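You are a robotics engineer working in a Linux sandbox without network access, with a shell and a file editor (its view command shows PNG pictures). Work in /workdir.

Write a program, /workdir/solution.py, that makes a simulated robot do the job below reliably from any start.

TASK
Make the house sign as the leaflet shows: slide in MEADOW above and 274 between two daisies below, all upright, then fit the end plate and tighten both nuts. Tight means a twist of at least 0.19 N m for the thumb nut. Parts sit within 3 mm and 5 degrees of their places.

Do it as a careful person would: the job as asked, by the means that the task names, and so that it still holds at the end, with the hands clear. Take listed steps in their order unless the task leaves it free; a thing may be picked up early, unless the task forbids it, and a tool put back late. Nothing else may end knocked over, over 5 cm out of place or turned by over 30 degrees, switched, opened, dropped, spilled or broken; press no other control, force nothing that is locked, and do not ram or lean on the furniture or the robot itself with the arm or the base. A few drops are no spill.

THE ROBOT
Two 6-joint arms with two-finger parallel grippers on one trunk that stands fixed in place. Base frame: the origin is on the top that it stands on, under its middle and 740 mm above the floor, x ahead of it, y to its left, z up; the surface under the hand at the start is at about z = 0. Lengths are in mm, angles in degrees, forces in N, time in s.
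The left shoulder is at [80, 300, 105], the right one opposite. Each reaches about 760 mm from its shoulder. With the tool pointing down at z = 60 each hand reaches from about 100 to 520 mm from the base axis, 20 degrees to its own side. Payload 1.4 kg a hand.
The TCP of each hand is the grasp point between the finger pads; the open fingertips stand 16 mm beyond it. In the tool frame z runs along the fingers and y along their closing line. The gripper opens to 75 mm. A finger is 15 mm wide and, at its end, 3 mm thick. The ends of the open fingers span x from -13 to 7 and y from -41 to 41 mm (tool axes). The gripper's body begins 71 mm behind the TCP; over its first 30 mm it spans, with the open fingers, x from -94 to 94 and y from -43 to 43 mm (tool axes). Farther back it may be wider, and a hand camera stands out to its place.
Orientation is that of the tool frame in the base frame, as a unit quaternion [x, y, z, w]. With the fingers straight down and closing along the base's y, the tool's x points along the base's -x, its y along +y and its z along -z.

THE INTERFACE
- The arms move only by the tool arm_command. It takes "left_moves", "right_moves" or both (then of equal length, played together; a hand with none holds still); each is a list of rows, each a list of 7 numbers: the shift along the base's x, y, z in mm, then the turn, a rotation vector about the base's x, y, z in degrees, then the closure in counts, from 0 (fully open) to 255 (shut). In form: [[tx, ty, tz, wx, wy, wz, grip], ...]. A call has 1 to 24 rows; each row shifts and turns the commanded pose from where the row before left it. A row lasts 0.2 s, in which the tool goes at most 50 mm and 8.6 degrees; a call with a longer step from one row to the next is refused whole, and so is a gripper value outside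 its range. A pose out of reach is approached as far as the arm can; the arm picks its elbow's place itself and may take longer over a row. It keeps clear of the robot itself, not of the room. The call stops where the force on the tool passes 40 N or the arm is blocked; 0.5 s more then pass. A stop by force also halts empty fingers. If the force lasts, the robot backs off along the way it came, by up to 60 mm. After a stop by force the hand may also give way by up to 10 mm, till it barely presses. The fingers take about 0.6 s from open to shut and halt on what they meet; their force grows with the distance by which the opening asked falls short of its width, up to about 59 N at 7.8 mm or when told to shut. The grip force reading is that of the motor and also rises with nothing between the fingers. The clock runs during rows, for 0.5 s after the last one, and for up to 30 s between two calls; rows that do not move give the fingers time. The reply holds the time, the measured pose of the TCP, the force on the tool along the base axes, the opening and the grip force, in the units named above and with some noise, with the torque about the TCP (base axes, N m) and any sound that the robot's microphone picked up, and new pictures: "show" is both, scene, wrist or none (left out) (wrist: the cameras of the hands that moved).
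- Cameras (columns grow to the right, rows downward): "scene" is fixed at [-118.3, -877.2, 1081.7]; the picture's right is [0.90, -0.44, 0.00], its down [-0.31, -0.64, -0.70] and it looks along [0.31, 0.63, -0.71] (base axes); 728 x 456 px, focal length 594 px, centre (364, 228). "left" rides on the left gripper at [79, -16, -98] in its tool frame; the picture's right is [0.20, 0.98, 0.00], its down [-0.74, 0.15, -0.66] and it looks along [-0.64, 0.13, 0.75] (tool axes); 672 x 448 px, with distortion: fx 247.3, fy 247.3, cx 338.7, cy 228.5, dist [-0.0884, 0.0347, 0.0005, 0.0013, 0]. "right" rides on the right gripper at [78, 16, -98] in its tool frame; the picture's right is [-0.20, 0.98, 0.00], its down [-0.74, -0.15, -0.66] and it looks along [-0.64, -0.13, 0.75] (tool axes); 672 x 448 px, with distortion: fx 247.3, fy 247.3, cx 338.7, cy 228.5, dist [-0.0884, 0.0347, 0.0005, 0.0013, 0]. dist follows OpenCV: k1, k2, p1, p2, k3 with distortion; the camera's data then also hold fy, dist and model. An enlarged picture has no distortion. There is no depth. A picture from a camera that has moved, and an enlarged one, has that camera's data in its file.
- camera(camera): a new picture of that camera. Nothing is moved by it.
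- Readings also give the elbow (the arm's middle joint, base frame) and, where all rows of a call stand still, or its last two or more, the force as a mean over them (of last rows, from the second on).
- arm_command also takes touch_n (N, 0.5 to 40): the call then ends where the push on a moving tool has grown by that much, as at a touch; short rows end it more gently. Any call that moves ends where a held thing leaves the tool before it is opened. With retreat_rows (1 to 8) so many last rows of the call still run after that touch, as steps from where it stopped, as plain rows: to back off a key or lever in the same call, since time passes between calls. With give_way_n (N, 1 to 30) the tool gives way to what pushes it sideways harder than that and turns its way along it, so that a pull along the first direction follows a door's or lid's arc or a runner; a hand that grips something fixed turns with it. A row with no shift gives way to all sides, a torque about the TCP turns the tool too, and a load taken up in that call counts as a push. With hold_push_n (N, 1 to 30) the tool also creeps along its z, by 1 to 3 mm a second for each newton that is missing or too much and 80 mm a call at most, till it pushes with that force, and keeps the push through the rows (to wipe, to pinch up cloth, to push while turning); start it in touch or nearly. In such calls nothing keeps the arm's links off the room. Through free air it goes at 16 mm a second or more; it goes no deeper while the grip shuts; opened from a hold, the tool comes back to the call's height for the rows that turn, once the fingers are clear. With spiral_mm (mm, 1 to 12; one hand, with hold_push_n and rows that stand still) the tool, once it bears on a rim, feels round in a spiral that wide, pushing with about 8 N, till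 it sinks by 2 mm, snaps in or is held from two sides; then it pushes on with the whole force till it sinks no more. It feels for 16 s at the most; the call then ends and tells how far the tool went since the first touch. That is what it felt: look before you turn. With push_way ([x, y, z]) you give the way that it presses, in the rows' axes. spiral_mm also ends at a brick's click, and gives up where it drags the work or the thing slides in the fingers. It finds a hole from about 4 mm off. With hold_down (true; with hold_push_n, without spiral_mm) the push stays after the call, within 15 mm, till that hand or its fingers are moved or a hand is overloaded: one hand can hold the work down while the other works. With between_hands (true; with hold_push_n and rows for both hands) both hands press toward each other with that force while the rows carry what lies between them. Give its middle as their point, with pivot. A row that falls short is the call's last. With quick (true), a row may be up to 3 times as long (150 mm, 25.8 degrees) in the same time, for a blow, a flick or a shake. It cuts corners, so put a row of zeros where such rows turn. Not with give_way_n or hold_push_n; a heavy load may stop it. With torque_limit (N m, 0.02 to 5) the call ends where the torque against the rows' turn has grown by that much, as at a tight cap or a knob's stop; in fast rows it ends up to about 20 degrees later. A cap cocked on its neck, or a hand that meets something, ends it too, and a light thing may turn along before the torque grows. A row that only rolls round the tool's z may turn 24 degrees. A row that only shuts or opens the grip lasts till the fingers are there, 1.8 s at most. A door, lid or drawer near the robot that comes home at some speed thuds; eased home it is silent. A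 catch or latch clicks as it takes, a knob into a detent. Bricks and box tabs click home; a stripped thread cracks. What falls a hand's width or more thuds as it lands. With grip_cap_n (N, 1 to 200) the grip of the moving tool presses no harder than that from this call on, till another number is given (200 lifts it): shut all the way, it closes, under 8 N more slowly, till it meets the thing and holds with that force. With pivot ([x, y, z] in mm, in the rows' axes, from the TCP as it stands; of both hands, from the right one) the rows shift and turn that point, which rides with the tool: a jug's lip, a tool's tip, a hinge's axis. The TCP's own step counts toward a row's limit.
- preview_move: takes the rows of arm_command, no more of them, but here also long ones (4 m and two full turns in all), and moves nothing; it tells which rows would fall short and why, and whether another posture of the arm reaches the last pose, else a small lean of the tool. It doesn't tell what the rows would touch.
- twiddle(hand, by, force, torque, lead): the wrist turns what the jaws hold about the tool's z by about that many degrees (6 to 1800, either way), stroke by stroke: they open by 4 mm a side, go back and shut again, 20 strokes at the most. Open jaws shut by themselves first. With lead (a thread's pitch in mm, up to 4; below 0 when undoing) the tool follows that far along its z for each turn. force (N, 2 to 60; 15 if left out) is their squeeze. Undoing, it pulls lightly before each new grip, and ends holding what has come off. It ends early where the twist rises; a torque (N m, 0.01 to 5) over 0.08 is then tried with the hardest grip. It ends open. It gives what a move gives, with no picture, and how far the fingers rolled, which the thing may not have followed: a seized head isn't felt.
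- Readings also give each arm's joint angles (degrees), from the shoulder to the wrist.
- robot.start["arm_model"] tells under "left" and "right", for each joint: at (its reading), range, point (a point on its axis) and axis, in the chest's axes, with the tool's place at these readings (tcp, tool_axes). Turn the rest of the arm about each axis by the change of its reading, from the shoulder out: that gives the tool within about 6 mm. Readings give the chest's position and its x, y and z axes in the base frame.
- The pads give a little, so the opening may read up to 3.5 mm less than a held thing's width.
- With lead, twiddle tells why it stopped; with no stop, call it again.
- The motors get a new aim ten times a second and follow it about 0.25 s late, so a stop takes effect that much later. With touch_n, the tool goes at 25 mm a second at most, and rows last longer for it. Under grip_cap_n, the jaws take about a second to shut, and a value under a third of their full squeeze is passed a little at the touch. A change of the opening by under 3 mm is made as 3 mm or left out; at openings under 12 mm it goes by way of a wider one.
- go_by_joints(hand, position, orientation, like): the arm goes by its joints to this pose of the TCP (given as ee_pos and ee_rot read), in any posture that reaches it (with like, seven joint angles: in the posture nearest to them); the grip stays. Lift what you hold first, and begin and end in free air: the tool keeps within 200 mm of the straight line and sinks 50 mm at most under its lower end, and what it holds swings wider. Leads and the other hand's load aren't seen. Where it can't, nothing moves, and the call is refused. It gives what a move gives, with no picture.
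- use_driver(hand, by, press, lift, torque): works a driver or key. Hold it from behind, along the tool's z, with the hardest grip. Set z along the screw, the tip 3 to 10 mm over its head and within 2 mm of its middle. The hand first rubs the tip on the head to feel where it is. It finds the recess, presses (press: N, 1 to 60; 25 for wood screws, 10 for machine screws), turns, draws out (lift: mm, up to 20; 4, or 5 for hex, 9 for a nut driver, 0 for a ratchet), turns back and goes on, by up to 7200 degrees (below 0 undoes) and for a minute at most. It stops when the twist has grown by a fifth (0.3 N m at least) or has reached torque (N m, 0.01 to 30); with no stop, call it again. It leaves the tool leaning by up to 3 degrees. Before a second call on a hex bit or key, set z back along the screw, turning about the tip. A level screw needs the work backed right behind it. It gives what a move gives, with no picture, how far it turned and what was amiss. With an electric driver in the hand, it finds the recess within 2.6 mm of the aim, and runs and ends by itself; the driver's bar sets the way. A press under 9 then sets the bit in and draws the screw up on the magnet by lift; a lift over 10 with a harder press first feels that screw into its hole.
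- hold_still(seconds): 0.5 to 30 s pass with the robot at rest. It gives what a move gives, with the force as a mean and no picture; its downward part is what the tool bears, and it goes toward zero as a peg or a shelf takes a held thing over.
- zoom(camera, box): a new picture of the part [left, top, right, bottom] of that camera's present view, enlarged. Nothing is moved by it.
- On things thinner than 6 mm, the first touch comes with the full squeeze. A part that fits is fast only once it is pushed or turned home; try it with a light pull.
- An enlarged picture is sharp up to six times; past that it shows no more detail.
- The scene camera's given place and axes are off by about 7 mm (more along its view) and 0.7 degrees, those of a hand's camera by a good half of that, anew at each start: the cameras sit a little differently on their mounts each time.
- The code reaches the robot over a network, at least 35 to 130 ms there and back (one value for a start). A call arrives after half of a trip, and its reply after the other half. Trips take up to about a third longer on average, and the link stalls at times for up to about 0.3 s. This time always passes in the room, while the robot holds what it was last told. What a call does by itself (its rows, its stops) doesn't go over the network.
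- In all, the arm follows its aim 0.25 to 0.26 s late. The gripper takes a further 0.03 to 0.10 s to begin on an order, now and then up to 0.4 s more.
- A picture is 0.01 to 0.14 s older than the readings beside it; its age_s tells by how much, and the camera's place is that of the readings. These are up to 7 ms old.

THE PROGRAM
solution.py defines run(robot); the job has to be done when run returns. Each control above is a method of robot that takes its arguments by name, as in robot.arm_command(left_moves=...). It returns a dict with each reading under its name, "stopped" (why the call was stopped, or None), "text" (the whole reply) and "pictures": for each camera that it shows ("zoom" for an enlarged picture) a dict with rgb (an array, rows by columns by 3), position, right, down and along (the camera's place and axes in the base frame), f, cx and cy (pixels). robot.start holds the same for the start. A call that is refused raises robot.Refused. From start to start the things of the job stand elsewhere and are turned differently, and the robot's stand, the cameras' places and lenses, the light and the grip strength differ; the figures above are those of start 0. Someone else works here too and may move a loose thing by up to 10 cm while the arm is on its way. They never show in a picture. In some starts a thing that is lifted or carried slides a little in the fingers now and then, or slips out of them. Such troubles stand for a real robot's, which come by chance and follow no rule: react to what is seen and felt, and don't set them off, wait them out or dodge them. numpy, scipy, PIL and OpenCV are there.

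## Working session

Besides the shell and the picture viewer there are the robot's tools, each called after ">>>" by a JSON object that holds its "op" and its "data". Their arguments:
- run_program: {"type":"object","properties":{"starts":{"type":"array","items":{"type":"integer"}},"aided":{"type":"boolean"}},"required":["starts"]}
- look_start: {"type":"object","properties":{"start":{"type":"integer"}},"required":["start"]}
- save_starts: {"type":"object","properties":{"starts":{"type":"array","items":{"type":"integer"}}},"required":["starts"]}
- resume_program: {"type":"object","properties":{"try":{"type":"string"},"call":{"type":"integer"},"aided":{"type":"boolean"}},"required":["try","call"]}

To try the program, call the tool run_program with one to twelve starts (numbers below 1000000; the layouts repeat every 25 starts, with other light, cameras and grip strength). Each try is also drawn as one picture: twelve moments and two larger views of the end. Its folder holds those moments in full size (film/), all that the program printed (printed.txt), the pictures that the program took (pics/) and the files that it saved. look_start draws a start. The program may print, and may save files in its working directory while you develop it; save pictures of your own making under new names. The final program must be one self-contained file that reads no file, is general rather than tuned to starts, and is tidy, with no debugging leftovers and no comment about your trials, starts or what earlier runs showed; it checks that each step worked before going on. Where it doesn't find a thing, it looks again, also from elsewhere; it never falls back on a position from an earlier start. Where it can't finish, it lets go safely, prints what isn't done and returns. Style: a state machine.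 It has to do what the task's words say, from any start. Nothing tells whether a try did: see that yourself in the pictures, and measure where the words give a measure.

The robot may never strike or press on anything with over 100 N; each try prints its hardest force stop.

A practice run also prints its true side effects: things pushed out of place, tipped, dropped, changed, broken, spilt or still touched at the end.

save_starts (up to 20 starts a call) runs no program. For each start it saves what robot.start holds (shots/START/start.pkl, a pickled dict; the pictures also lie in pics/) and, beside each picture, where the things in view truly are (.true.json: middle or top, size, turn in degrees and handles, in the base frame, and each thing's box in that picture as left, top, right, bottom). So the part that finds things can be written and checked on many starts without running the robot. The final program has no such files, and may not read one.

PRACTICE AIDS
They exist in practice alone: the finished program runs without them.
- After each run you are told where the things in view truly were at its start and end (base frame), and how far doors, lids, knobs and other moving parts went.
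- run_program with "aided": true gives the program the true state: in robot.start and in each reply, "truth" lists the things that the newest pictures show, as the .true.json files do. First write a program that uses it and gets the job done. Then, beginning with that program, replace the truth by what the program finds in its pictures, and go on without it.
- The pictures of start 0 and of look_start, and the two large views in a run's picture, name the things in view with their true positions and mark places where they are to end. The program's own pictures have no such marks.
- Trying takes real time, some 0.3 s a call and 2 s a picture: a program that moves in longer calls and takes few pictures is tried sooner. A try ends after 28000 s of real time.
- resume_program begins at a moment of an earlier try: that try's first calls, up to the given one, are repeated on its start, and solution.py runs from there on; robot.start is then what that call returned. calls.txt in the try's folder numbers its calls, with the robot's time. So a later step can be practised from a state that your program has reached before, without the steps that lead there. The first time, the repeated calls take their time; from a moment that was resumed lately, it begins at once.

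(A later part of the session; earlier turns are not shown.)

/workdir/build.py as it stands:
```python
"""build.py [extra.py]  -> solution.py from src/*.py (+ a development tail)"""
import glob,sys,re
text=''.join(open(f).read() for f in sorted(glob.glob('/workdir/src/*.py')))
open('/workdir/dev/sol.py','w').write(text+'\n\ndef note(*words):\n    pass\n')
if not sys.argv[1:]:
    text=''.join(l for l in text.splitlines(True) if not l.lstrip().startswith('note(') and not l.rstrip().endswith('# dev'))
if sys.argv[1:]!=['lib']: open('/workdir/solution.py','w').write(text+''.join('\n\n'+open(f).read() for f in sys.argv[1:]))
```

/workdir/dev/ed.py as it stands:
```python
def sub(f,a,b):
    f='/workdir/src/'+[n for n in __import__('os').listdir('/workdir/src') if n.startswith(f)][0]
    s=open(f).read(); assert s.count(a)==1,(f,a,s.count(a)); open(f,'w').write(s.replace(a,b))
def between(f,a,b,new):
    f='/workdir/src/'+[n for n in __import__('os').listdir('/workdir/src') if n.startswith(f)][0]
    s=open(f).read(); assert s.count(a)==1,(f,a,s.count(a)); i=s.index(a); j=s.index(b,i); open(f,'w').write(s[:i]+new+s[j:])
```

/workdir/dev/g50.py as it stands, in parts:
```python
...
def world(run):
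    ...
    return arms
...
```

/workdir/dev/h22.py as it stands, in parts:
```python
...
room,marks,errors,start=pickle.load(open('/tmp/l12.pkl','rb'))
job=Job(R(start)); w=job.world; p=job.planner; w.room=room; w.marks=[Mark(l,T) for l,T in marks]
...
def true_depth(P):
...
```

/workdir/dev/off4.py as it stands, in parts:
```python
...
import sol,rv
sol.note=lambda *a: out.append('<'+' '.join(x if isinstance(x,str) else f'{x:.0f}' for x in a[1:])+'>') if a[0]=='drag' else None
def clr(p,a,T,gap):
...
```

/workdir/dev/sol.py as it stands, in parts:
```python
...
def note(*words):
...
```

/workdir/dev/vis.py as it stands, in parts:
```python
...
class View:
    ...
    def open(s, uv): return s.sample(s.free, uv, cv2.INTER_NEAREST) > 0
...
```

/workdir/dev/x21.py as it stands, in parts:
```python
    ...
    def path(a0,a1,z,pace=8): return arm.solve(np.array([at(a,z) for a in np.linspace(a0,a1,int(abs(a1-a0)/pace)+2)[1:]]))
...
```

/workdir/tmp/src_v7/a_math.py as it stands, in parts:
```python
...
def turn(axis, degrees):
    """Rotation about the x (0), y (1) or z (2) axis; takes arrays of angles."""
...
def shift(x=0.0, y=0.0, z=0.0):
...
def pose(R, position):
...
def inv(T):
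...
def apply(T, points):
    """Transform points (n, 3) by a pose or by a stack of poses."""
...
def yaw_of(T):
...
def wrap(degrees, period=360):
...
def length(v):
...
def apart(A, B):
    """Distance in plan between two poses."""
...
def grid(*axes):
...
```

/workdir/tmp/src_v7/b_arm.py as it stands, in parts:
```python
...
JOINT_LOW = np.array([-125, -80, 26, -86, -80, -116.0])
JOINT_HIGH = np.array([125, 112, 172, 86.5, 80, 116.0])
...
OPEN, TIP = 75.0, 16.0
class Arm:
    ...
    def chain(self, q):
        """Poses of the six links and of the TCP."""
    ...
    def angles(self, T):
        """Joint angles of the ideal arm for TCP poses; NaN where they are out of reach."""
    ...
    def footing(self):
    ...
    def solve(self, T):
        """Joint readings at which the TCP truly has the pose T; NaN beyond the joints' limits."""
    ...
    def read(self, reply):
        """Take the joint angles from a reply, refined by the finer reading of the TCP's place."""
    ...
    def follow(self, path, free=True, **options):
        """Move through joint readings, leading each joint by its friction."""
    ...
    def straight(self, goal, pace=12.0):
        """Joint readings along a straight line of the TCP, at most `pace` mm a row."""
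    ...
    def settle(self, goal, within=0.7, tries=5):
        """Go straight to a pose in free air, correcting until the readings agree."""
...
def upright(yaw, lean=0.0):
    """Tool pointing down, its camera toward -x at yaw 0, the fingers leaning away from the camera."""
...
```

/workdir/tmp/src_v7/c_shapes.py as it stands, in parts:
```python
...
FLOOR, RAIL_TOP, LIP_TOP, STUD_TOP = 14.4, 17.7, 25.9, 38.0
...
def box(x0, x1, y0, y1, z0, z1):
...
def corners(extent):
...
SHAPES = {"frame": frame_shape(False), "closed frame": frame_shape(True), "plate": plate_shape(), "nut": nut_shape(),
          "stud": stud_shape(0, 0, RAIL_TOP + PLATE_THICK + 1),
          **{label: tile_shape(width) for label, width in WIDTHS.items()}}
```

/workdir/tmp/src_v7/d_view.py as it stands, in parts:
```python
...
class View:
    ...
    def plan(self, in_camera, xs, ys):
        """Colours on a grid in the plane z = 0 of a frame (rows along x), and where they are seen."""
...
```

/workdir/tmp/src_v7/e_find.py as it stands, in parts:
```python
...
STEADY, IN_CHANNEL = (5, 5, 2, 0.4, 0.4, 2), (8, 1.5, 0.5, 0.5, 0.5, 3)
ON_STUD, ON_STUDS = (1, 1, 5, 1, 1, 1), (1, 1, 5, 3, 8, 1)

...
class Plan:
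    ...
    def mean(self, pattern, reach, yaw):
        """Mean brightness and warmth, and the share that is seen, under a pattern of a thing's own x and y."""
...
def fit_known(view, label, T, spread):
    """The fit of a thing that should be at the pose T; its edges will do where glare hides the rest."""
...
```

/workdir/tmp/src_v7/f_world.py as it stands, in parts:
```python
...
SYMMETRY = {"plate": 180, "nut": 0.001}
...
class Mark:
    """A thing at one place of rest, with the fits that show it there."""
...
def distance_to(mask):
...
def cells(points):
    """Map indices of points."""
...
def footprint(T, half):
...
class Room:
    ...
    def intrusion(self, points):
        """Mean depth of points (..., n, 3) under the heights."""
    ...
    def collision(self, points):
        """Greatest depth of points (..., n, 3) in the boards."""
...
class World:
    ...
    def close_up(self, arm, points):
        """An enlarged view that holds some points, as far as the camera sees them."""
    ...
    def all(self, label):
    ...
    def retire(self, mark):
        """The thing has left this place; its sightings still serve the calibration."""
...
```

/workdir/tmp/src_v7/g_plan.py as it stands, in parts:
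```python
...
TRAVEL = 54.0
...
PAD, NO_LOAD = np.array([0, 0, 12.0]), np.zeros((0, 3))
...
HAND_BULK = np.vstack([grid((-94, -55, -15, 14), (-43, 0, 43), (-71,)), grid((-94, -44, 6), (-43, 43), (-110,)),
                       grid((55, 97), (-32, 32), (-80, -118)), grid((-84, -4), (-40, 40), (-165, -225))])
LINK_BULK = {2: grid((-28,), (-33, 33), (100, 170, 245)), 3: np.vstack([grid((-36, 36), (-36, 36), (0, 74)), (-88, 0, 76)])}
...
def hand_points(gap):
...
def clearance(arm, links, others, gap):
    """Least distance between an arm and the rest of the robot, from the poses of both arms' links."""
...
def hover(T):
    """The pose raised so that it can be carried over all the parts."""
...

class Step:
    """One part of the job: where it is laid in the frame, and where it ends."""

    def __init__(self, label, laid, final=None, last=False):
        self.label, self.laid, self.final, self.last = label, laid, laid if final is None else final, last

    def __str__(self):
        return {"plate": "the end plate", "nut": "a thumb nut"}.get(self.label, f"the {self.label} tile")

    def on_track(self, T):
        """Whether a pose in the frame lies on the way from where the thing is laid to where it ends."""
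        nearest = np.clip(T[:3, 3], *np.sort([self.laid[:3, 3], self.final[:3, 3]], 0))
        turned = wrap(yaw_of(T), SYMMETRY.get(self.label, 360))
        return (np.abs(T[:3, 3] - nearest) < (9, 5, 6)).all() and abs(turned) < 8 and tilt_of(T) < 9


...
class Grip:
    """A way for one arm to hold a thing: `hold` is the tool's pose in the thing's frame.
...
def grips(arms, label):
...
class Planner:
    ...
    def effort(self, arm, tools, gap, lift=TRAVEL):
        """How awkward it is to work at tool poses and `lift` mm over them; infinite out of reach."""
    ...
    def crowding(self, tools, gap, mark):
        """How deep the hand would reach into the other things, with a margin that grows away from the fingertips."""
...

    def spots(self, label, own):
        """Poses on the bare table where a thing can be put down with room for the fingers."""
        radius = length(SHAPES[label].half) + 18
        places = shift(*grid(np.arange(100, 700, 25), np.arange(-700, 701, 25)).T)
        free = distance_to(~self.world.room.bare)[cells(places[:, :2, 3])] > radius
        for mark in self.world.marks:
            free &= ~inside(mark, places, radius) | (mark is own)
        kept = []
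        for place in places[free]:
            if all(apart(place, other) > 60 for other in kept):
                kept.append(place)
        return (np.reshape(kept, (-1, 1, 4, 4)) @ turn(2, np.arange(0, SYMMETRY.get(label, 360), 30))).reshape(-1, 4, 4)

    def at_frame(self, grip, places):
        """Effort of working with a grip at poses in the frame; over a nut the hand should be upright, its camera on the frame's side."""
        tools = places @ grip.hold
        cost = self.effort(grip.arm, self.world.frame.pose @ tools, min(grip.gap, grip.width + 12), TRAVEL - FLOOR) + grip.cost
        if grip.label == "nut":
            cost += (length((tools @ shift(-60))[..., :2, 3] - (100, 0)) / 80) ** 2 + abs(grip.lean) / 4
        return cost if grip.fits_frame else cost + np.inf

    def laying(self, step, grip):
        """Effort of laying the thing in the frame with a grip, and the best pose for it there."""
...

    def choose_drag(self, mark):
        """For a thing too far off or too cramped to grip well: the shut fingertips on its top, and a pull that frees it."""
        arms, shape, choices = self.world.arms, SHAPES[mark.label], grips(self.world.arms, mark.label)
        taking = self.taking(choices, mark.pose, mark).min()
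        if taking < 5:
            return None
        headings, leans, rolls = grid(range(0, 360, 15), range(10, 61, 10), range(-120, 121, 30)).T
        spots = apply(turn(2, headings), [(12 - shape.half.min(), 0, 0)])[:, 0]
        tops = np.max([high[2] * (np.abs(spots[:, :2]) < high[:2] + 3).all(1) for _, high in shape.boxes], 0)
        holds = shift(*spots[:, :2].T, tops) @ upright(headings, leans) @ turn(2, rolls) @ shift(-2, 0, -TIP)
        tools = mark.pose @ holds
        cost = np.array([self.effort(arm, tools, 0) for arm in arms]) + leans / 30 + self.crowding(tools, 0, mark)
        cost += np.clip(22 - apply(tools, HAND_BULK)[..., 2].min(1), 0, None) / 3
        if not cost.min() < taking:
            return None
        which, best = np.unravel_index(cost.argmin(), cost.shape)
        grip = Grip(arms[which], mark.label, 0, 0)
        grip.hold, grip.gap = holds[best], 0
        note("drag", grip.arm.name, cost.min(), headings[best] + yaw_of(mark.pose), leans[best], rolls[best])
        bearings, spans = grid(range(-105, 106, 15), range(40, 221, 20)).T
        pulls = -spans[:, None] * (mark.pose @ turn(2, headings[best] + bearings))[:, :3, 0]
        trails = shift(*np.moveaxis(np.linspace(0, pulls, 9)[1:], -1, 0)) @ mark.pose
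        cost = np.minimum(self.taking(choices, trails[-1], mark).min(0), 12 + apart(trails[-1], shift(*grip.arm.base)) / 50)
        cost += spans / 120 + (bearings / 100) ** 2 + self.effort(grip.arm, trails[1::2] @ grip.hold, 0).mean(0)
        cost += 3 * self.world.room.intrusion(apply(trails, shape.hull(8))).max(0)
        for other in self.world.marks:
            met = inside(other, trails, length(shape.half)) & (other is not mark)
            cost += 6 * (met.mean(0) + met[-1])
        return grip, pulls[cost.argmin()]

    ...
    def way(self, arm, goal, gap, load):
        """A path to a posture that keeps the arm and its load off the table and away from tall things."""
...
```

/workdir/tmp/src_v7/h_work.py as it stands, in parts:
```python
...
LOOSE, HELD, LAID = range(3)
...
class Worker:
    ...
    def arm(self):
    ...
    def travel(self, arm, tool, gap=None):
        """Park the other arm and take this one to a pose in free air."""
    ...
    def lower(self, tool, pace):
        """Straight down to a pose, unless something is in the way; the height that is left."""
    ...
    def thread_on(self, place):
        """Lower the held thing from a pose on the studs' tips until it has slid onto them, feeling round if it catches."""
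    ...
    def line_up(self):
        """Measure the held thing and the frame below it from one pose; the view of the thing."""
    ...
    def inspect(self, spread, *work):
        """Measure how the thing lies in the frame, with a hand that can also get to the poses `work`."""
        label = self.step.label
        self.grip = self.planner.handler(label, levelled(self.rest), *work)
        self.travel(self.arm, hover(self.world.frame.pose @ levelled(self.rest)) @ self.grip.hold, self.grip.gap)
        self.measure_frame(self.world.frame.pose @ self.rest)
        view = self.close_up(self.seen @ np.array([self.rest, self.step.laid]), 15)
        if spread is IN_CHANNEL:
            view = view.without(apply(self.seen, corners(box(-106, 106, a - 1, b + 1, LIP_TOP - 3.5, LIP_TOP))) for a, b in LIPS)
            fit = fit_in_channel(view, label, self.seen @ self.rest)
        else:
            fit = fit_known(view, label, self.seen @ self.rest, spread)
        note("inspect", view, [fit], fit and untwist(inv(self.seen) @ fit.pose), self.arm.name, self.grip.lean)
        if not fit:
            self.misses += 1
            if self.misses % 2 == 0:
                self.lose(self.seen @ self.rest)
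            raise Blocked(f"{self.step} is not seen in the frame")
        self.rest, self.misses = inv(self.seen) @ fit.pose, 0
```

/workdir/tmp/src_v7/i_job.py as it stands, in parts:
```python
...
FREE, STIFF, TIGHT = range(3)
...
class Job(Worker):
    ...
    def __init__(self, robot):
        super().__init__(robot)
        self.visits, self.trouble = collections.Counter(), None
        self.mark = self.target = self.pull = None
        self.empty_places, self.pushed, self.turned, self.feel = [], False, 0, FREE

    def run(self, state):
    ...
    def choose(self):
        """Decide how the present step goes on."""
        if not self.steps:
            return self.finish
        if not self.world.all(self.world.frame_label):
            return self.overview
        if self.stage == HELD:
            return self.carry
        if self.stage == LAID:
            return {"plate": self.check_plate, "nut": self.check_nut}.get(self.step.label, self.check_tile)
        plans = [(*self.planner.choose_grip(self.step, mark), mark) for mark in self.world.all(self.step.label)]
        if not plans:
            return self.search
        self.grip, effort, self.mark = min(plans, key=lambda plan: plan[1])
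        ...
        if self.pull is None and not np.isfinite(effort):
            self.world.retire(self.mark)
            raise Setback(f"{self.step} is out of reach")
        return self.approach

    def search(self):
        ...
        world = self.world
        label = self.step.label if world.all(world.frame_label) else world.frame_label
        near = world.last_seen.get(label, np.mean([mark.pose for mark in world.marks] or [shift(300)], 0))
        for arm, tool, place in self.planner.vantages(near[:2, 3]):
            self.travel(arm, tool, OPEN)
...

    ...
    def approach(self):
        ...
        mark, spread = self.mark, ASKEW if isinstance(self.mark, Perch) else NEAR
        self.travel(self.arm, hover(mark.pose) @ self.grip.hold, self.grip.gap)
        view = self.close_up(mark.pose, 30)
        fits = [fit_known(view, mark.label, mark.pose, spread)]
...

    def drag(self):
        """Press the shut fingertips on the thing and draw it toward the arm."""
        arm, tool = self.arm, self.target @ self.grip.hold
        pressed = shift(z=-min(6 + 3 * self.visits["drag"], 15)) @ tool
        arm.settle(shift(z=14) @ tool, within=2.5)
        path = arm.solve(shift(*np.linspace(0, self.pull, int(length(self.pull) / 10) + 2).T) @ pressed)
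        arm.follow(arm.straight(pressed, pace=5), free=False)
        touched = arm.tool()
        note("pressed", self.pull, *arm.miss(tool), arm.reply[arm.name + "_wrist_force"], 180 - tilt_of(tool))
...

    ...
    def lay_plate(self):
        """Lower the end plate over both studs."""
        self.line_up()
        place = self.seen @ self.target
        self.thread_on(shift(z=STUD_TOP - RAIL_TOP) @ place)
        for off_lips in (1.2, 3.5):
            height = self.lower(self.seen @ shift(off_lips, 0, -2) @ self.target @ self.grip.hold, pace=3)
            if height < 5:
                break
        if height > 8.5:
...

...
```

```bash
cd /workdir; cp -r src tmp/src_v7b; cat > /tmp/e1.py <<'E'
import sys; sys.path.insert(0,'/workdir/dev')
from ed import *
sub('i','''        """Lower the end plate over both studs."""
        self.line_up()
        place = self.seen @ self.target
        self.thread_on(shift(z=STUD_TOP - RAIL_TOP) @ place)
        for off_lips in (1.2, 3.5):
            height = self.lower(self.seen @ shift(off_lips, 0, -2) @ self.target @ self.grip.hold, pace=3)
            if height < 5:
''','''        """Lower the end plate over both studs, drawn back against them so that it passes the ends of the lips."""
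        self.line_up()
        self.thread_on(shift(z=STUD_TOP - RAIL_TOP) @ self.seen @ self.target)
        for off_lips in (2, 4.5):
            tool = self.seen @ shift(off_lips) @ self.target @ self.grip.hold
            self.arm.follow(self.arm.straight(shift(z=LIP_TOP + 4 - RAIL_TOP) @ tool, pace=3), free=False)
            height = self.lower(shift(z=-2) @ tool, pace=3)
            if height < 5:
''')
sub('h','''            fit = fit_known(view, label, self.seen @ self.rest, spread)
''','''            spreads = (spread, LYING_FLAT) if spread is ON_STUDS else (spread,)
            fits = filter(None, (fit_known(view, label, self.seen @ self.rest, each) for each in spreads))
            fit = max(fits, key=lambda fit: fit.share, default=None)
''')
sub('e','ON_STUD, ON_STUDS = (1, 1, 5, 1, 1, 1), (1, 1, 5, 3, 8, 1)','ON_STUD, ON_STUDS, LYING_FLAT = (1, 1, 5, 1, 1, 1), (1, 1, 5, 3, 8, 1), (0.5, 0.5, 2, 0.5, 2, 0.3)')
sub('g','''        cost += np.clip(22 - apply(tools, HAND_BULK)[..., 2].min(1), 0, None) / 3
''','''        headroom = apply(tools, HAND_BULK)[..., 2].min(1)
        cost += np.where(headroom > 0, np.clip(22 - headroom, 0, None) / 3, np.inf)
''')
E
python /tmp/e1.py; python build.py lib; cd dev; cat > h25.py <<'E'
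from h22 import *
m=w.all('plate')[0]; print([p.parks[a] for a in w.arms])
for g in grips(w.arms,'plate'):
    T=m.pose@g.hold; q=g.arm.solve(np.stack([T,shift(z=54)@T]))
    if np.isnan(q).any(): continue
    links=g.arm.links(q); hand=apply(links[-1],hand_points(g.gap)); limbs=np.concatenate([apply(links[k],b) for k,b in LINK_BULK.items()],-2)
    other=[a for a in w.arms if a is not g.arm][0]
    print(g.arm.name,g.lean,int(yaw_of(T)),q[0],'eff',p.effort(g.arm,T,g.gap),'col',room.collision(hand),room.collision(limbs),'true',true_depth(hand),true_depth(limbs),'intr',room.intrusion(hand),'clr',clearance(g.arm,g.arm.chain(q),other.chain(p.parks[other]),g.gap),'lay',p.laying(job.steps[-3],g)[0])
E
python h25.py
```

```text
[array([10.,  5., 78., 86.,  0.,  0.]), array([10.,  5., 78., 86.,  0.,  0.])]
right 0 -178 [14.9 32.2 86.1 65.7 -1.3 16.6] eff 0.006130986704321196 col [0. 0.] [0. 0.] true [-40.4 -64.7] [-100.6 -124.9] intr [0. 0.] clr [154.2 137.1] lay inf
right 15 -178 [ 16.7  18.4 105.7  45.4   2.7  17.9] eff 0.007169592732664471 col [0. 0.] [0. 0.] true [-40.4 -64.7] [-97.4 -99. ] intr [0. 0.] clr [162.  155.8] lay inf
right 30 -178 [ 19.    6.9 123.6  24.8   7.6  18.5] eff 0.007667439226166996 col [0. 0.] [0. 0.] true [-40.4 -64.7] [-89.4 -99. ] intr [0. 0.] clr [144.6 151.1] lay inf
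right 41 -178 [ 21.9  -2.  138.3   8.7  12.2  19. ] eff 0.008012522583076092 col [0. 0.] [0. 0.] true [-28.7 -53. ] [-80.3 -99. ] intr [0. 0.] clr [118.8 129.6] lay inf
```

```bash
cd /workdir/dev; cat > h26.py <<'E'
from h22 import *
mark=w.all('7')[0]; shape=SHAPES['7']; arm=w.arms[1]; rng=np.random.default_rng(0)
print(apply(mark.pose,corners(box(-21,21,-27.5,27.5,0,0)))[::2])
def ev(P,gap,finger):
  headings,leans,rolls,sx,sy=P.T
  holds = shift(sx,sy, 8) @ upright(headings-yaw_of(mark.pose), leans) @ turn(2, rolls) @ shift(-2, -finger*(gap/2+1), -TIP)
  tools=mark.pose@holds; q=arm.solve(tools); ok=~np.isnan(q[:,0])
  P,q,tools=P[ok],q[ok],tools[ok]; H=hand_points(gap)
  links=arm.links(q); hand=apply(links[-1],H); limbs=np.concatenate([apply(links[k],b) for k,b in LINK_BULK.items()],-2)
  low=apply(tools,H[H[:,2]<-30])[...,2].min(1); tip=apply(tools,H)[...,2].min(1); td=np.maximum(true_depth(hand),true_depth(limbs)); col=room.collision(np.concatenate([hand,limbs],-2))
  slack=np.minimum(q-JOINT_LOW,JOINT_HIGH-q).min(1)
  return P,q,td+3*np.clip(10-low,0,None)+5*np.clip(3-tip,0,None)+3*np.clip(4-slack,0,None),td,col,low
lo,hi=np.array([-90,10,-180,-14,-20.5]),np.array([40,85,180,14,20.5])
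for gap,finger,r0,r1 in ((0,0,-180,-100),(0,0,-100,0),(0,0,0,120),(75,1,-180,0),(75,-1,0,55),(75,-1,55,120)):
  lo[2],hi[2]=r0,r1
  P=rng.uniform(lo,hi,(20000,5))
  for it in range(7):
    P,q,c,td,col,low=ev(P,gap,finger); k=np.argsort(c)[:40]; i=k[0]; res=(P[i],q[i],td[i],col[i],low[i])
    P=np.clip(np.vstack([P[k],np.repeat(P[k],40,0)+rng.normal(size=(1600,5))*(hi-lo)*.04*.7**it]),lo,hi)
  print(gap,finger,*res)
E
python h26.py
```

```text
[[ 758.2 -309.5    0. ]
 [ 709.  -334.1    0. ]
 [ 739.4 -271.9    0. ]
 [ 690.2 -296.5    0. ]]
0 0 [  -8.2   39.3 -127.1   13.6  -20.5] [   7.    72.2   30.1   43.1    8.8 -112. ] 1.829136253081865 56.64548657347595 11.291581304504888
0 0 [ 11.3  39.5 -99.9  11.9 -20.4] [   3.3   70.9   30.2   43.4   -5.9 -103. ] 19.21758706328477 127.67251150744441 33.89100055611004
0 0 [-46.8  55.6  69.4  14.  -17.6] [  8.7  72.5  31.2  40.6  42.1 112.1] 28.075315934167598 96.5099980964855 9.99948316649074
75 1 [  -3.2   46.9 -114.4   13.6  -13.5] [   7.5   71.1   31.    35.2    7.1 -103.8] -14.998212990071062 42.04167570415177 10.169728244745926
75 -1 [-16.8  54.8  42.9  14.  -13.1] [ 4.  70.1 30.4 30.2 16.1 58.3] -13.547719437499262 36.92027934624696 10.09289608750921
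75 -1 [-34.7  61.6  55.   10.1 -20.5] [ 7.2 72.2 30.2 27.4 35.3 81.3] -8.436826610957048 90.85961196388021 10.371534282045857
```

```bash
cd /workdir; cat dev/tail.py; cat build.py; cat src/a_math.py | sed -n 1,107p | grep -n "^def \|^import\|^from"
```

```text
import sys,os,time; sys.path.insert(0,'/workdir/dev')
from harness import Tap
_log=[None,None,0]
def note(*words):
    out=[]
    for i,w in enumerate(words):
        if isinstance(w,View):
            im=cv2.resize(w.rgb[:,:,::-1],None,fx=1.5,fy=1.5,interpolation=cv2.INTER_CUBIC)
            for f in words[i+1]:
                if f and f.detail:
                    for p,g in zip(w.pixels(apply(f.in_camera,f.detail[0][:,:3])),f.detail[2]): cv2.circle(im,tuple(int(x) for x in ((p+.5)*1.5-.5)*8),7,(0,255,0) if g else (0,0,255),-1,cv2.LINE_AA,3)
            _log[2]+=1; name=f'v{_log[2]:03d}_{words[0]}.jpg'; os.makedirs('dbg',exist_ok=True); cv2.imwrite('dbg/'+name,im); out.append(name[:4])
        elif isinstance(w,list) and all(isinstance(f,Fit) or f is None for f in w): out+=[f'{f.share:.2f}/{f.count}' if f else 'None' for f in w]
        elif isinstance(w,(float,np.floating)): out.append(f'{w:.2f}')
        else: out.append(str(w))
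    if words[0]=='--': out.append(f'#{_log[1].count} {time.time()-_t0:.0f}s')
    print(*out,file=_log[0],flush=True)
_t0=time.time()
import pickle,json
class _P(pickle.Pickler):
    def persistent_id(s,o): return 'robot' if o is _log[1] else ('cls',o.__name__) if isinstance(o,type) and globals().get(o.__name__) is o and o.__module__==Job.__module__ else None
class _U(pickle.Unpickler):
    def persistent_load(s,p): return _log[1] if p=='robot' else globals()[p[1]]
_advance=Job.advance
def _save(self):
    for a in self.world.arms: a.reply={k:v for k,v in a.reply.items() if k!='pictures'}
    with open(f'state_{_log[1].count}.pkl','wb') as f: _P(f).dump(self)
def advance(self):
    r=_advance(self)
    if len(self.steps) in DEV.get('forget',{}).get(os.path.basename(os.getcwd()).split('start')[-1],()): self.world.retire(self.world.frame)
    if len(self.steps)<=3 or DEV.get('all'): _save(self)
    return r
Job.advance=advance
_survey=Job.survey
def survey(self):
    r=_survey(self); _save(self); note('rss',resource.getrusage(resource.RUSAGE_SELF).ru_maxrss//1024)
    return None if DEV.get('survey') else r
import resource
_dm=World.draw_map
def draw_map(self,views,labels):
    _dm(self,views,labels)
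    if len(labels)>1 and type(_log[1]).__name__=='Tap':
        out=dict(views=[dict(pic=dict(rgb=v.rgb,f=v.focal[0],fy=v.focal[1],cx=v.centre[0]+.5,cy=v.centre[1]+.5,dist=v.distortion),free=np.packbits(v.free),camera=v.camera,scene=v.eye is self.scene) for v in views],
                 marks=[(k.label,k.pose) for k in self.marks],counts=[len(k.sightings) for k in self.marks],errors=[a.error for a in self.arms],mounts=[a.mount for a in self.arms],start=dict(_log[1].start))
        pickle.dump(out,open('/workdir/tmp/room/'+os.path.basename(os.getcwd())+'.pkl','wb'))
World.draw_map=draw_map
Job.survey=survey
DEV=json.load(open('/workdir/dev/cfg.json'))
def run(robot):
    np.set_printoptions(precision=1,suppress=True,linewidth=160); cv2.setNumThreads(1)
    _log[0]=open('log.txt','w'); _log[1]=robot=robot if type(robot).__name__=='Replay' else Tap(robot)
    if DEV.get('state'):
        job=_U(open('/workdir/runs/'+DEV['state'],'rb')).load(); robot.count=int(DEV['state'].split('_')[-1][:-4])
        experiment(job) if "experiment" in globals() else job.run(job.choose)
    else:
        job=Job(robot); job.run(job.survey)
"""build.py [extra.py]  -> solution.py from src/*.py (+ a development tail)"""
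import glob,sys,re
text=''.join(open(f).read() for f in sorted(glob.glob('/workdir/src/*.py')))
open('/workdir/dev/sol.py','w').write(text+'\n\ndef note(*words):\n    pass\n')
if not sys.argv[1:]:
    text=''.join(l for l in text.splitlines(True) if not l.lstrip().startswith('note(') and not l.rstrip().endswith('# dev'))
if sys.argv[1:]!=['lib']: open('/workdir/solution.py','w').write(text+''.join('\n\n'+open(f).read() for f in sys.argv[1:]))
6:import collections
7:import contextlib
8:import copy
9:import functools
10:import itertools
12:import cv2
13:import numpy as np
14:from scipy import ndimage
15:from scipy.spatial.transform import Rotation
34:def turn(axis, degrees):
45:def shift(x=0.0, y=0.0, z=0.0):
52:def pose(R, position):
58:def flat(x, y, yaw, z=0.0):
62:def inv(T):
66:def apply(T, points):
73:def twist(x):
77:def untwist(T):
81:def yaw_of(T):
85:def tilt_of(T):
89:def levelled(T):
93:def wrap(degrees, period=360):
97:def length(v):
101:def apart(A, B):
106:def grid(*axes):
```

```bash
cd /workdir; cat > /tmp/e2.py <<'E'
import sys; sys.path.insert(0,'/workdir/dev')
from ed import *
s=open('/workdir/src/g_plan.py').read()
a=s.index('    def spots(self, label, own):'); b=s.index('    def at_frame(self')
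s=s[:a]+'''    def spots(self, label, own):
        """Poses on the bare table where a thing can be put down with room for the fingers."""
        half, others = SHAPES[label].half, (mark for mark in self.world.marks if mark is not own)
        leeway = distance_to(np.any([~self.world.room.bare, *(footprint(m.pose, SHAPES[m.label].half) for m in others)], 0))
        spine = grid((0,), np.linspace(-1, 1, 5) * (half[1] - half[0]), (0,))
        places, kept = shift(*grid(np.arange(100, 700, 25), np.arange(-700, 701, 25)).T), []
        for yaw in np.arange(0, SYMMETRY.get(label, 360), 30):
            free = (leeway[cells(apply(places @ turn(2, yaw), spine))] > 1.4 * half[0] + 24).all(1)
            while free.any():
                kept.append(places[free.argmax()] @ turn(2, yaw))
                free &= apart(places, kept[-1]) > 60
        return np.reshape(kept, (-1, 4, 4))

'''+s[b:]
a=s.index('    def choose_drag(self, mark):'); b=s.index('        trails = shift(')
s=s[:a]+'''    def touching(self, mark, arm, gap):
        """The least effort of setting a fingertip on a thing's top and the grip for it, by a random search that narrows."""
        shape, hand, chance = SHAPES[mark.label], hand_points(gap), np.random.default_rng(0)
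        draws = chance.uniform(-1, 1, (10000, 5))
        for spread in (0.16, 0.08, 0.04, 0.02, 0):
            headings, leans, rolls = (draws[:, :3] * (180, 25, 120) + (0, 35, 0)).T
            spots, slants = draws[:, 3:] * (shape.half - 8), upright(headings, leans) @ turn(2, rolls)
            tops = np.max([high[2] * (np.abs(spots) < high[:2] + 3).all(1) for _, high in shape.boxes], 0)
            holds = shift(*spots.T, tops) @ slants @ shift(-2, np.sign(slants[:, 2, 1]) * (gap / 2 + 1), -TIP)
            headroom = apply(mark.pose @ holds, hand[hand[:, 2] < -30])[..., 2].min(1)
            cost = self.effort(arm, mark.pose @ holds, gap) + self.crowding(mark.pose @ holds, gap, mark) + leans / 30
            cost += length(spots - (12 - shape.half.min()) * turn(2, headings)[:, :2, 0]) / 15 + gap / 40
            cost += np.where(headroom > 0, np.clip(22 - headroom, 0, None) / 3, np.inf)
            steps = np.linspace(0, spread, 25)[:, None, None] * chance.normal(size=(25, 20, 5))
            draws = np.clip(draws[cost.argsort()[:20]] + steps, -1, 1).reshape(-1, 5)
        grip = Grip(arm, mark.label, 0, 0)
        grip.hold, grip.gap = holds[cost.argmin()], gap
        note("touch", arm.name, gap, cost.min(), *(v[cost.argmin()] for v in (wrap(headings + yaw_of(mark.pose)), leans, rolls, spots, headroom)))
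        return cost.min(), grip

    def choose_drag(self, mark):
        """For a thing too far off or too cramped to grip well: a fingertip on its top, and a pull that frees it."""
        arms, shape, choices = self.world.arms, SHAPES[mark.label], grips(self.world.arms, mark.label)
        taking = self.taking(choices, mark.pose, mark).min()
        if taking < 5:
            return None
        cost, grip = min((self.touching(mark, arm, gap) for arm in arms for gap in (0, OPEN)), key=lambda plan: plan[0])
        if not cost < taking:
            return None
        fingers = (mark.pose @ grip.hold)[:2, 2]
        bearings, spans = grid(range(-105, 106, 15), range(40, 221, 20)).T
        pulls = -spans[:, None] * turn(2, np.degrees(np.arctan2(*fingers[::-1])) + bearings)[:, :3, 0]
'''+s[b:]
s=s.replace("self.effort(grip.arm, trails[1::2] @ grip.hold, 0).mean(0)","self.effort(grip.arm, trails[1::2] @ grip.hold, grip.gap).mean(0)")
open('/workdir/src/g_plan.py','w').write(s)
sub('i','"""Press the shut fingertips on the thing and draw it toward the arm."""','"""Press a fingertip on the thing and draw it toward the arm."""')
sub('i','''        self.world.retire(self.mark)
        self.world.marks.append(Mark(self.mark.label, shift(''','''        self.world.retire(self.mark)
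        self.dragged_from[self.mark.label] = self.target
        self.world.marks.append(Mark(self.mark.label, shift(''')
sub('i','''        self.empty_places, self.pushed, self.turned, self.feel = [], False, 0, FREE
''','''        self.empty_places, self.dragged_from, self.pushed, self.turned, self.feel = [], {}, False, 0, FREE
''')
sub('i','''        near = world.last_seen.get(label,''','''        if label in self.dragged_from:
            world.marks.append(Mark(label, self.dragged_from.pop(label)))
            return self.choose
        near = world.last_seen.get(label,''')
sub('i','''        self.world.retire(self.mark)
        self.stage, back = HELD''','''        self.world.retire(self.mark)
        self.dragged_from.pop(self.mark.label, None)
        self.stage, back = HELD''')
E
python /tmp/e2.py; python build.py lib; cd dev; sed -i "s/if a\[0\]=='drag' else None/if a[0]=='touch' and a[3]<12 else None/; s/x if isinstance(x,str) else f'{x:.0f}'/x if isinstance(x,str) else str(np.round(x).astype(int))/" off4.py; (time python off4.py real 034_start12 029_start4 031_start10 033_start20) 2>&1 | tail -8
```

```text
034_start12 10 10 <left 0 2 -1 44 -84 [ 3 -5] 34> <left 75 4 -19 53 90 [ 1 -6] 26> O:inf(c269 l0 w0 pull [-60.    0.8]->8) 7:inf(c-99 l-30 w0) 4:6(c9 l-30 w0) <left 0 3 -6 55 -90 [ -7 -16] 24> daisy:inf(c239 l0 w0 pull [-186.6   72.1]->5) 42s
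029_start4 50 -50 push6 c10 e0.8 l yaw90 l-15 <left 0 1 39 25 -96 [-7  6] 49> <left 75 3 32 35 -1 [-6  6] 32> daisy:inf(c242 l0 w0 pull [-46.6 -37.7]->5) arc r120/l30 look l30 37s
031_start10 50 -50 <left 0 1 37 34 84 [-6  7] 44> <left 75 3 39 38 103 [-6  7] 33> 7:inf(c252 l0 w0 pull [-79.5 -60.7]->2) arc l105/l0 look l0 26s
033_start20 50 -50 <left 0 2 7 43 -98 [ 2 -2] 32> <left 75 4 -1 50 56 [ 4 -4] 29> A:inf(c262 l0 w0 pull [-79.4  -9.7]->4) <left 0 2 13 46 -68 [-1 -9] 29> <left 75 4 -2 54 58 [-11 -10] 25> <right 0 1 36 37 -84 [-1 -9] 41> <right 75 4 39 48 -64 [-1 -9] 30> 4:inf(c255 l0 w0 pull [-80.8 -58.9]->4) 31s

real	2m17.085s
user	1m29.779s
sys	0m0.978s
```

```bash
cd /workdir/dev; cat > h27.py <<'E'
from h22 import *
import time
sol.note=print
mark=w.all('7')[0]; arm=w.arms[1]
for gap in (0,75):
    t=time.time(); c,g=p.touching(mark,arm,gap); print(time.time()-t)
for hd,le,ro,sx,sy in ((-3.2,46.9,-114.4,13,-13.5),(-16.8,54.8,42.9,13,-13.1)):
    S=upright(hd-yaw_of(mark.pose),le)@turn(2,ro); T=mark.pose@shift(sx,sy,8)@S@shift(-2,np.sign(S[2,1])*38.5,-TIP)
    q=arm.solve(np.stack([T,shift(z=54)@T,shift(z=28)@T])); links=arm.links(q); H=hand_points(75); hand=apply(links[-1],H); limbs=np.concatenate([apply(links[k],b) for k,b in LINK_BULK.items()],-2)
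    print(q,p.effort(arm,T,75),room.collision(hand),room.collision(limbs),room.intrusion(hand),true_depth(hand),true_depth(limbs),apply(T,H[H[:,2]<-30])[:,2].min())
E
python h27.py
```

```text
touch right 0 inf 165.85356037638417 23.489335688193513 -110.16635425531328 [-12.6  12.2] 46.20480451988506
0.4938981533050537
touch right 75 inf 165.85356037638417 23.489335688193513 -110.16635425531328 [-12.6  12.2] 46.20480451988506
0.5259554386138916/workdir/dev/sol.py:1102: RuntimeWarning: invalid value encountered in cast
  return tuple(np.clip(np.round((points[..., k] - axis[0]) / CELL), 0, len(axis) - 1).astype(int)
Traceback (most recent call last):
  File "/workdir/dev/h27.py", line 10, in <module>
    print(q,p.effort(arm,T,75),room.collision(hand),room.collision(limbs),room.intrusion(hand),true_depth(hand),true_depth(limbs),apply(T,H[H[:,2]<-30])[:,2].min())
                               ~~~~~~~~~~~~~~^^^^^^
  File "/workdir/dev/sol.py", line 1185, in collision
    return np.maximum(self.boards[cells(points)] - np.maximum(points[..., 2], 0), 0).max(-1)
                      ~~~~~~~~~~~^^^^^^^^^^^^^^^
IndexError: index -9223372036854775808 is out of bounds for axis 0 with size 200
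```

```bash
cd /workdir/dev; cat > h27.py <<'E'
from h22 import *
mark=w.all('7')[0]; arm=w.arms[1]
for hd,le,ro,sx,sy in ((-3.2,46.9,-114.4,13,-13.5),(-16.8,54.8,42.9,13,-13.1)):
  S=upright(hd-yaw_of(mark.pose),le)@turn(2,ro); T=mark.pose@shift(sx,sy,8)@S@shift(-2,np.sign(S[2,1])*38.5,-TIP)
  for L in (shift(),shift(z=14),shift(z=28),shift(z=54),shift(-20,0,54)):
    q=arm.solve(L@T)
    if np.isnan(q).any(): print('nan',arm.angles(inv(arm.footing())@L@T)); continue
    links=arm.links(q); H=hand_points(75); hand=apply(links[-1],H); limbs=np.concatenate([apply(links[k],b) for k,b in LINK_BULK.items()],-2)
    print(q,np.array([p.effort(arm,L@T,75,0),room.collision(hand),room.collision(limbs),room.intrusion(hand),true_depth(hand),true_depth(limbs),apply(T,H[H[:,2]<-30])[:,2].min()]))
E
python h27.py
```

```text
[   7.5   71.1   31.1   35.1    7.  -103.9] [  6.6  42.1   0.    0.8 -14.4 -48.3  10.1]
nan [   7.8   74.4   23.3   36.7    7.9 -106.7]
nan [   7.8    nan    nan    nan    7.9 -106.7]
nan [   7.8    nan    nan    nan    7.9 -106.7]
[   7.7   60.3   39.9   37.     7.2 -103.7] [ 15.6  69.9   0.    0.8  14.2 -72.2  10.1]
[ 3.9 70.4 29.8 30.4 16.  58.3] [  8.3  47.4   0.    1.1 -12.8 -25.5  10.1]
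nan [ 4.3 75.1 19.2 33.5 17.1 55.6]
nan [ 4.3  nan  nan  nan 17.1 55.6]
nan [ 4.3  nan  nan  nan 17.  55.6]
[ 4.1 60.1 37.9 32.8 16.2 58.4] [  6.5  44.1   0.    1.4   9.6 -49.4  10.1]
```

```bash
cd /workdir; cat > /tmp/e3.py <<'E'
import sys; sys.path.insert(0,'/workdir/dev')
from ed import *
sub('g','''class Step:''','''def lead_in(pull):
    """From where a fingertip comes down on a thing that it is to drag: from the side that the pull goes to."""
    return 40 * pull / length(pull)[..., None] + TRAVEL * Z


class Step:''')
sub('g','self.effort(arm, mark.pose @ holds, gap) +','self.effort(arm, mark.pose @ holds, gap, 10) +')
sub('g','''        cost += 3 * self.world.room.intrusion(apply(trails''','''        for share in (0.3, 1):
            cost += self.effort(grip.arm, shift(*share * lead_in(pulls).T) @ mark.pose @ grip.hold, grip.gap, 0) / 2
        cost += 3 * self.world.room.intrusion(apply(trails''')
sub('g','self.effort(grip.arm, trails[1::2] @ grip.hold, grip.gap).mean(0)','self.effort(grip.arm, trails[1::2] @ grip.hold, grip.gap, 10).mean(0)')
sub('i','''        self.travel(self.arm, hover(mark.pose) @ self.grip.hold, self.grip.gap)
        view = self.close_up(mark.pose, 30)''','''        above = hover(mark.pose) if self.pull is None else shift(*lead_in(self.pull)) @ mark.pose
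        self.travel(self.arm, above @ self.grip.hold, self.grip.gap)
        view = self.close_up(mark.pose, 30)''')
sub('i','''        arm.settle(shift(z=14) @ tool, within=2.5)
''','''        arm.settle(shift(*lead_in(self.pull) / 5) @ tool, within=2)
''')
sub('i','''        arm.follow(arm.straight(pressed, pace=5), free=False)
''','''        arm.follow(np.vstack([arm.straight(tool, pace=5), path[:1], path[:1]]), free=False)
''')
E
python /tmp/e3.py; python build.py lib; cd dev; cat > h28.py <<'E'
from h22 import *
sol.note=print
mark=w.all('7')[0]
g,pull=p.choose_drag(mark); arm=g.arm; T=mark.pose@g.hold; print(pull)
for L in [shift(*s*lead_in(pull)) for s in (1,.6,.3,0)]+[shift(*s*pull) for s in (.1,.25,.5,1)]+[shift(z=-9),shift(z=46)@shift(*pull)]:
    q=arm.solve(L@T)
    if np.isnan(q).any(): print('nan',arm.angles(inv(arm.footing())@L@T)); continue
    links=arm.links(q); H=hand_points(g.gap); hand=apply(links[-1],H); limbs=np.concatenate([apply(links[k],b) for k,b in LINK_BULK.items()],-2)
    print(L[:3,3],q,np.array([p.effort(arm,L@T,g.gap,0),room.collision(hand),room.collision(limbs),room.intrusion(hand),true_depth(hand),true_depth(limbs)]))
arm.q=p.parks[arm]; path=p.way(arm,arm.solve(shift(*lead_in(pull))@T),g.gap,NO_LOAD); links=arm.links(path)
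print(true_depth(apply(links[-1],H))); print(true_depth(np.concatenate([apply(links[k],b) for k,b in LINK_BULK.items()],-2)))
E
time python h28.py
```

```text
touch left 0 inf 165.85356037638417 23.489335688193513 -110.16635425531328 [-12.6  12.2] 46.20480451988506
touch left 75.0 inf 165.85356037638417 23.489335688193513 -110.16635425531328 [-12.6  12.2] 46.20480451988506
touch right 0 inf 165.85356037638417 23.489335688193513 -110.16635425531328 [-12.6  12.2] 46.20480451988506
touch right 75.0 10.933578346494947 4.250244232296751 45.10307507025293 -112.58004156315475 [  8.6 -11.3] 14.57572637397779
[-101.3  148.8   -0. ]
[-22.5  33.1  54. ] [   9.    60.    39.2   39.5    2.6 -106. ] [  1.3  17.3   0.    0.2 -23.7 -85. ]
[-13.5  19.8  32.4] [   7.6   62.9   38.5   37.2    1.5 -107.1] [  1.7  19.7   0.    0.5  -9.4 -64.1]
[-6.8  9.9 16.2] [   6.5   65.6   36.9   36.1    0.8 -107.9] [  4.7  35.9   0.    0.7 -16.8 -48.4]
[-0.  0.  0.] [   5.4   68.9   34.    35.6    0.  -108.6] [  3.3  24.8   0.    1.9  -0.8 -32.7]
[-10.1  14.9  -0. ] [   7.    64.2   43.3   31.     1.2 -107.5] [  6.1  41.6   0.    1.2   9.6 -45.3]
[-25.3  37.2  -0. ] [   9.5   59.5   52.5   26.7    2.9 -105.7] [ 21.5  81.8   0.    2.   18.3 -64.2]
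[-50.7  74.4  -0. ] [  13.9   54.1   62.7   22.1    6.  -102.5] [  1.2  14.1   0.    1.1  -4.6 -95.9]
[-101.3  148.8   -0. ] [ 23.4  48.   73.6  18.5  12.5 -95.5] [   0.2    0.     0.     0.   -70.1 -157.3]
[ 0.  0. -9.] [   5.4   68.8   36.2   33.4    0.  -108.6] [  4.8  33.8   0.    2.3   3.3 -28.7]
[-101.3  148.8   46. ] [ 23.4  45.3  67.8  27.1  12.5 -95.5] [   0.2    0.     0.     0.   -90.8 -166.3]
[ -79.3  -99.   -99.   -99.  -107.5 -105.2 -104.4 -105.2 -107.7 -111.8 -112.3 -111.7 -112.7 -115.3  -99.   -99.   -99.   -99.   -99.   -87.7  -79.2  -51.5  -34.8  -27.   -23.7]
[ -99.   -99.   -99.   -99.   -99.   -99.   -99.  -185.3 -187.  -188.  -188.3 -187.9 -186.7 -184.9 -182.4 -179.2 -175.3 -170.8 -155.  -139.  -122.8 -106.4  -94.8  -88.   -85. ]
real	0m2.498s
user	0m2.337s
sys	0m0.107s
```

```bash
cd /workdir; cat > /tmp/e4.py <<'E'
import sys; sys.path.insert(0,'/workdir/dev')
from ed import *
sub('g','self.effort(grip.arm, trails[1::2] @ grip.hold, grip.gap, 10).mean(0)','self.effort(grip.arm, trails @ grip.hold, grip.gap, 10).max(0)')
sub('g','grid(range(-105, 106, 15), range(40, 221, 20))','grid(range(-105, 106, 7), range(40, 221, 20))')
E
python /tmp/e4.py; python build.py lib; cd dev; time python h28.py | tail -14;  sed -n '/def choose_drag/,/working on a thing/p' ../src/g_plan.py
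```

```text
touch right 75.0 10.933578346494947 4.250244232296751 45.10307507025293 -112.58004156315475 [  8.6 -11.3] 14.57572637397779
[-73.9 164.1  -0. ]
[-16.4  36.5  54. ] [   9.3   64.4   30.6   43.7    2.7 -105.9] [  1.1   0.    0.    0.1 -26.8 -87.6]
[-9.9 21.9 32.4] [   7.7   65.3   33.7   39.6    1.6 -107. ] [  0.7   0.    0.    0.3 -11.3 -65.9]
[-4.9 10.9 16.2] [   6.6   66.8   34.4   37.3    0.8 -107.8] [  1.4  14.    0.    0.7 -17.7 -49.3]
[-0.  0.  0.] [   5.4   68.9   34.    35.6    0.  -108.6] [  3.3  24.8   0.    1.9  -0.8 -32.7]
[-7.4 16.4 -0. ] [   7.1   65.6   40.5   32.4    1.2 -107.4] [  5.9  40.7   0.    1.1 -15.3 -46.7]
[-18.5  41.   -0. ] [   9.8   62.3   46.9   29.4    3.1 -105.5] [  5.4  39.8   0.    0.9  -6.5 -67.7]
[-37.   82.1  -0. ] [  14.3   58.9   53.5   26.6    6.3 -102.2] [   0.2    0.     0.     0.   -21.5 -102.8]
[-73.9 164.1  -0. ] [ 23.7  56.6  57.4  26.1  12.7 -95.3] [   0.2    0.     0.     0.   -84.1 -160.2]
[ 0.  0. -9.] [   5.4   68.8   36.2   33.4    0.  -108.6] [  4.8  33.8   0.    2.3   3.3 -28.7]
[-73.9 164.1  46. ] [ 23.7  55.3  49.5  35.5  12.7 -95.3] [   0.2    0.     0.     0.   -99.  -169.1]
[ -79.3  -99.   -99.   -99.  -109.1 -107.4 -107.3 -108.6 -111.6 -116.1 -116.8 -116.4 -117.6  -99.   -99.   -99.   -99.   -99.   -99.   -99.   -82.9  -54.9  -38.1  -30.2  -26.8]
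[ -99.   -99.   -99.   -99.   -99.   -99.   -99.  -187.4 -189.3 -190.3 -190.6 -190.  -188.6 -186.5 -183.5 -179.8 -175.3 -170.1 -154.1 -137.8 -121.2 -104.5  -94.4  -89.7  -87.6]
    def choose_drag(self, mark):
        """For a thing too far off or too cramped to grip well: a fingertip on its top, and a pull that frees it."""
        arms, shape, choices = self.world.arms, SHAPES[mark.label], grips(self.world.arms, mark.label)
        taking = self.taking(choices, mark.pose, mark).min()
        if taking < 5:
            return None
        cost, grip = min((self.touching(mark, arm, gap) for arm in arms for gap in (0, OPEN)), key=lambda plan: plan[0])
        if not cost < taking:
            return None
        fingers = (mark.pose @ grip.hold)[:2, 2]
        bearings, spans = grid(range(-105, 106, 7), range(40, 221, 20)).T
        pulls = -spans[:, None] * turn(2, np.degrees(np.arctan2(*fingers[::-1])) + bearings)[:, :3, 0]
        trails = shift(*np.moveaxis(np.linspace(0, pulls, 9)[1:], -1, 0)) @ mark.pose
        cost = np.minimum(self.taking(choices, trails[-1], mark).min(0), 12 + apart(trails[-1], shift(*grip.arm.base)) / 50)
        cost += spans / 120 + (bearings / 100) ** 2 + self.effort(grip.arm, trails @ grip.hold, grip.gap, 10).max(0)
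        for share in (0.3, 1):
            cost += self.effort(grip.arm, shift(*share * lead_in(pulls).T) @ mark.pose @ grip.hold, grip.gap, 0) / 2
        cost += 3 * self.world.room.intrusion(apply(trails, shape.hull(8))).max(0)
        for other in self.world.marks:
            met = inside(other, trails, length(shape.half)) & (other is not mark)
            cost += 6 * (met.mean(0) + met[-1])
        return grip, pulls[cost.argmin()]

    # -- working on a thing in the frame
real	0m5.172s
user	0m2.745s
sys	0m0.168s
```

```bash
cd /workdir; cat > /tmp/e5.py <<'E'
import sys; sys.path.insert(0,'/workdir/dev')
from ed import *
sub('g','        return grip, pulls[cost.argmin()]','        return (grip, pulls[cost.argmin()]) if np.isfinite(cost.min()) else None')
E
python /tmp/e5.py; python build.py lib; cd dev; cat > h29.py <<'E'
from h22 import *
mark=w.all('7')[0]; arm=w.arms[1]; rng=np.random.default_rng
for dx,dy,yaw in ((0,0,0),(4,0,0),(-4,0,0),(0,-5,0),(0,0,40),(0,0,-30),(8,0,0)):
  m=Mark('7',shift(dx,dy)@mark.pose@turn(2,yaw)); row=[]
  for seed in range(5):
    np.random.default_rng=lambda s:rng(seed)
    row.append(min(p.touching(m,arm,gap)[0] for gap in (0,75)))
  print(dx,dy,yaw,np.array(row))
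E
python h29.py & python off4.py real 024_start12; wait
```

```text
0 0 0 [13.7 19.2 18.1 12.6 17.1]
4 0 0 [13.7 18.8 17.7 13.  12.6]
-4 0 0 [13.9 19.2 17.9 20.6 17.6]
0 -5 0 [15.4 20.9 30.1 14.9 13.8]
0 0 40 [17.5 10.6 18.9 17.3 15.9]
0 0 -30 [18.  21.4 20.4 19.7 15.7]
8 0 0 [ inf 19.  18.7 14.3 13.4]
024_start12 10 10 <left 0 2 -26 40 93 [ 0 -6] 37> <left 75 4 -11 50 -86 [ 2 -5] 29> O:inf(c255 l0 w0 pull [-113.8   38.1]->5) <right 75 9 7 46 -106 [ 10 -11] 20> 7:inf(c-99 l0 w0 pull [-68.9 187.7]->8) 4:7(c9 l-30 w0) <left 0 2 -11 54 -83 [-3 -8] 24> <left 75 5 -5 58 -90 [ -7 -15] 22> daisy:inf(c239 l0 w0 pull [-163.3   75.7]->5) 40s
```

```bash
cd /workdir; sed -i 's/for spread in (0.16, 0.08, 0.04, 0.02, 0):/for spread in 0.3 * 0.8 ** np.arange(14):/; s/chance.uniform(-1, 1, (10000, 5))/chance.uniform(-1, 1, (16000, 5))/' src/g_plan.py; python build.py lib; cd dev; time python h29.py; python h28.py | tail -14
```

```text
0 0 0 [12.4 18.8 15.8 12.2 13. ]
4 0 0 [12.5 18.1 16.5 12.5 12.3]
-4 0 0 [12.7 18.7 16.7 18.4 12.8]
0 -5 0 [14.6 19.7 17.5 13.8 13.8]
0 0 40 [14.1  8.6 12.5 12.  12. ]
0 0 -30 [15.4 19.4 18.5 12.9 14.8]
8 0 0 [13.2 18.3 12.4 12.6 12.4]
touch right 75.0 10.177702446006979 5.912493060187359 45.03928545108932 -110.70328850768846 [ 11.2 -11.7] 16.516106867702394
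[-69.9 143.9  -0. ]
[-17.5  36.   54. ] [   9.1   63.    33.    42.7    1.4 -105.3] [  0.6   0.    0.    0.1 -27.3 -87. ]
[-10.5  21.6  32.4] [   7.5   64.4   35.1   39.     0.3 -106.4] [  0.8   9.5   0.    0.3 -10.1 -65. ]
[-5.2 10.8 16.2] [   6.4   66.1   35.4   37.    -0.5 -107.2] [  4.7  36.    0.    0.7 -17.5 -48.6]
[-0.  0.  0.] [   5.3   68.4   34.6   35.5   -1.3 -108. ] [  3.1  24.9   0.    1.9  -0.7 -32.1]
[-7.  14.4 -0. ] [   6.8   65.3   40.8   32.4   -0.2 -106.9] [  9.1  52.2   0.    1.1 -13.4 -44.3]
[-17.5  36.   -0. ] [   9.1   62.    47.3   29.3    1.4 -105.3] [  9.   52.2   0.    1.1  -3.  -62.7]
[-35.  72.  -0.] [  13.1   58.3   54.4   26.1    4.2 -102.4] [  0.6  10.2   0.    0.2 -11.1 -93.4]
[-69.9 143.9  -0. ] [ 21.5  54.8  60.8  24.1  10.  -96.3] [   0.2    0.     0.     0.   -65.4 -148.9]
[ 0.  0. -9.] [   5.3   68.3   36.8   33.4   -1.3 -108. ] [  4.7  33.9   0.    2.2   3.3 -28.1]
[-69.9 143.9  46. ] [ 21.5  53.1  53.5  33.2  10.  -96.3] [   0.2    0.     0.     0.   -86.1 -158.1]
[ -79.3  -99.   -99.   -99.  -108.8 -107.  -106.6 -107.8 -110.6 -115.  -116.  -115.5 -116.5 -119.1  -99.   -99.   -99.   -99.   -99.   -99.   -83.2  -55.3  -38.5  -30.6  -27.3]
[ -99.   -99.   -99.   -99.   -99.   -99.   -99.  -186.7 -188.5 -189.5 -189.8 -189.2 -187.9 -185.9 -183.  -179.5 -175.2 -170.2 -154.2 -138.  -121.5 -104.9  -94.8  -90.   -87. ]
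real	1m37.183s
user	1m2.926s
sys	0m4.091s
```

```bash
cd /workdir; cat dev/cfg.json; python build.py dev/tail.py; python -c "import ast;ast.parse(open('solution.py').read())"
```

```text
{}
```

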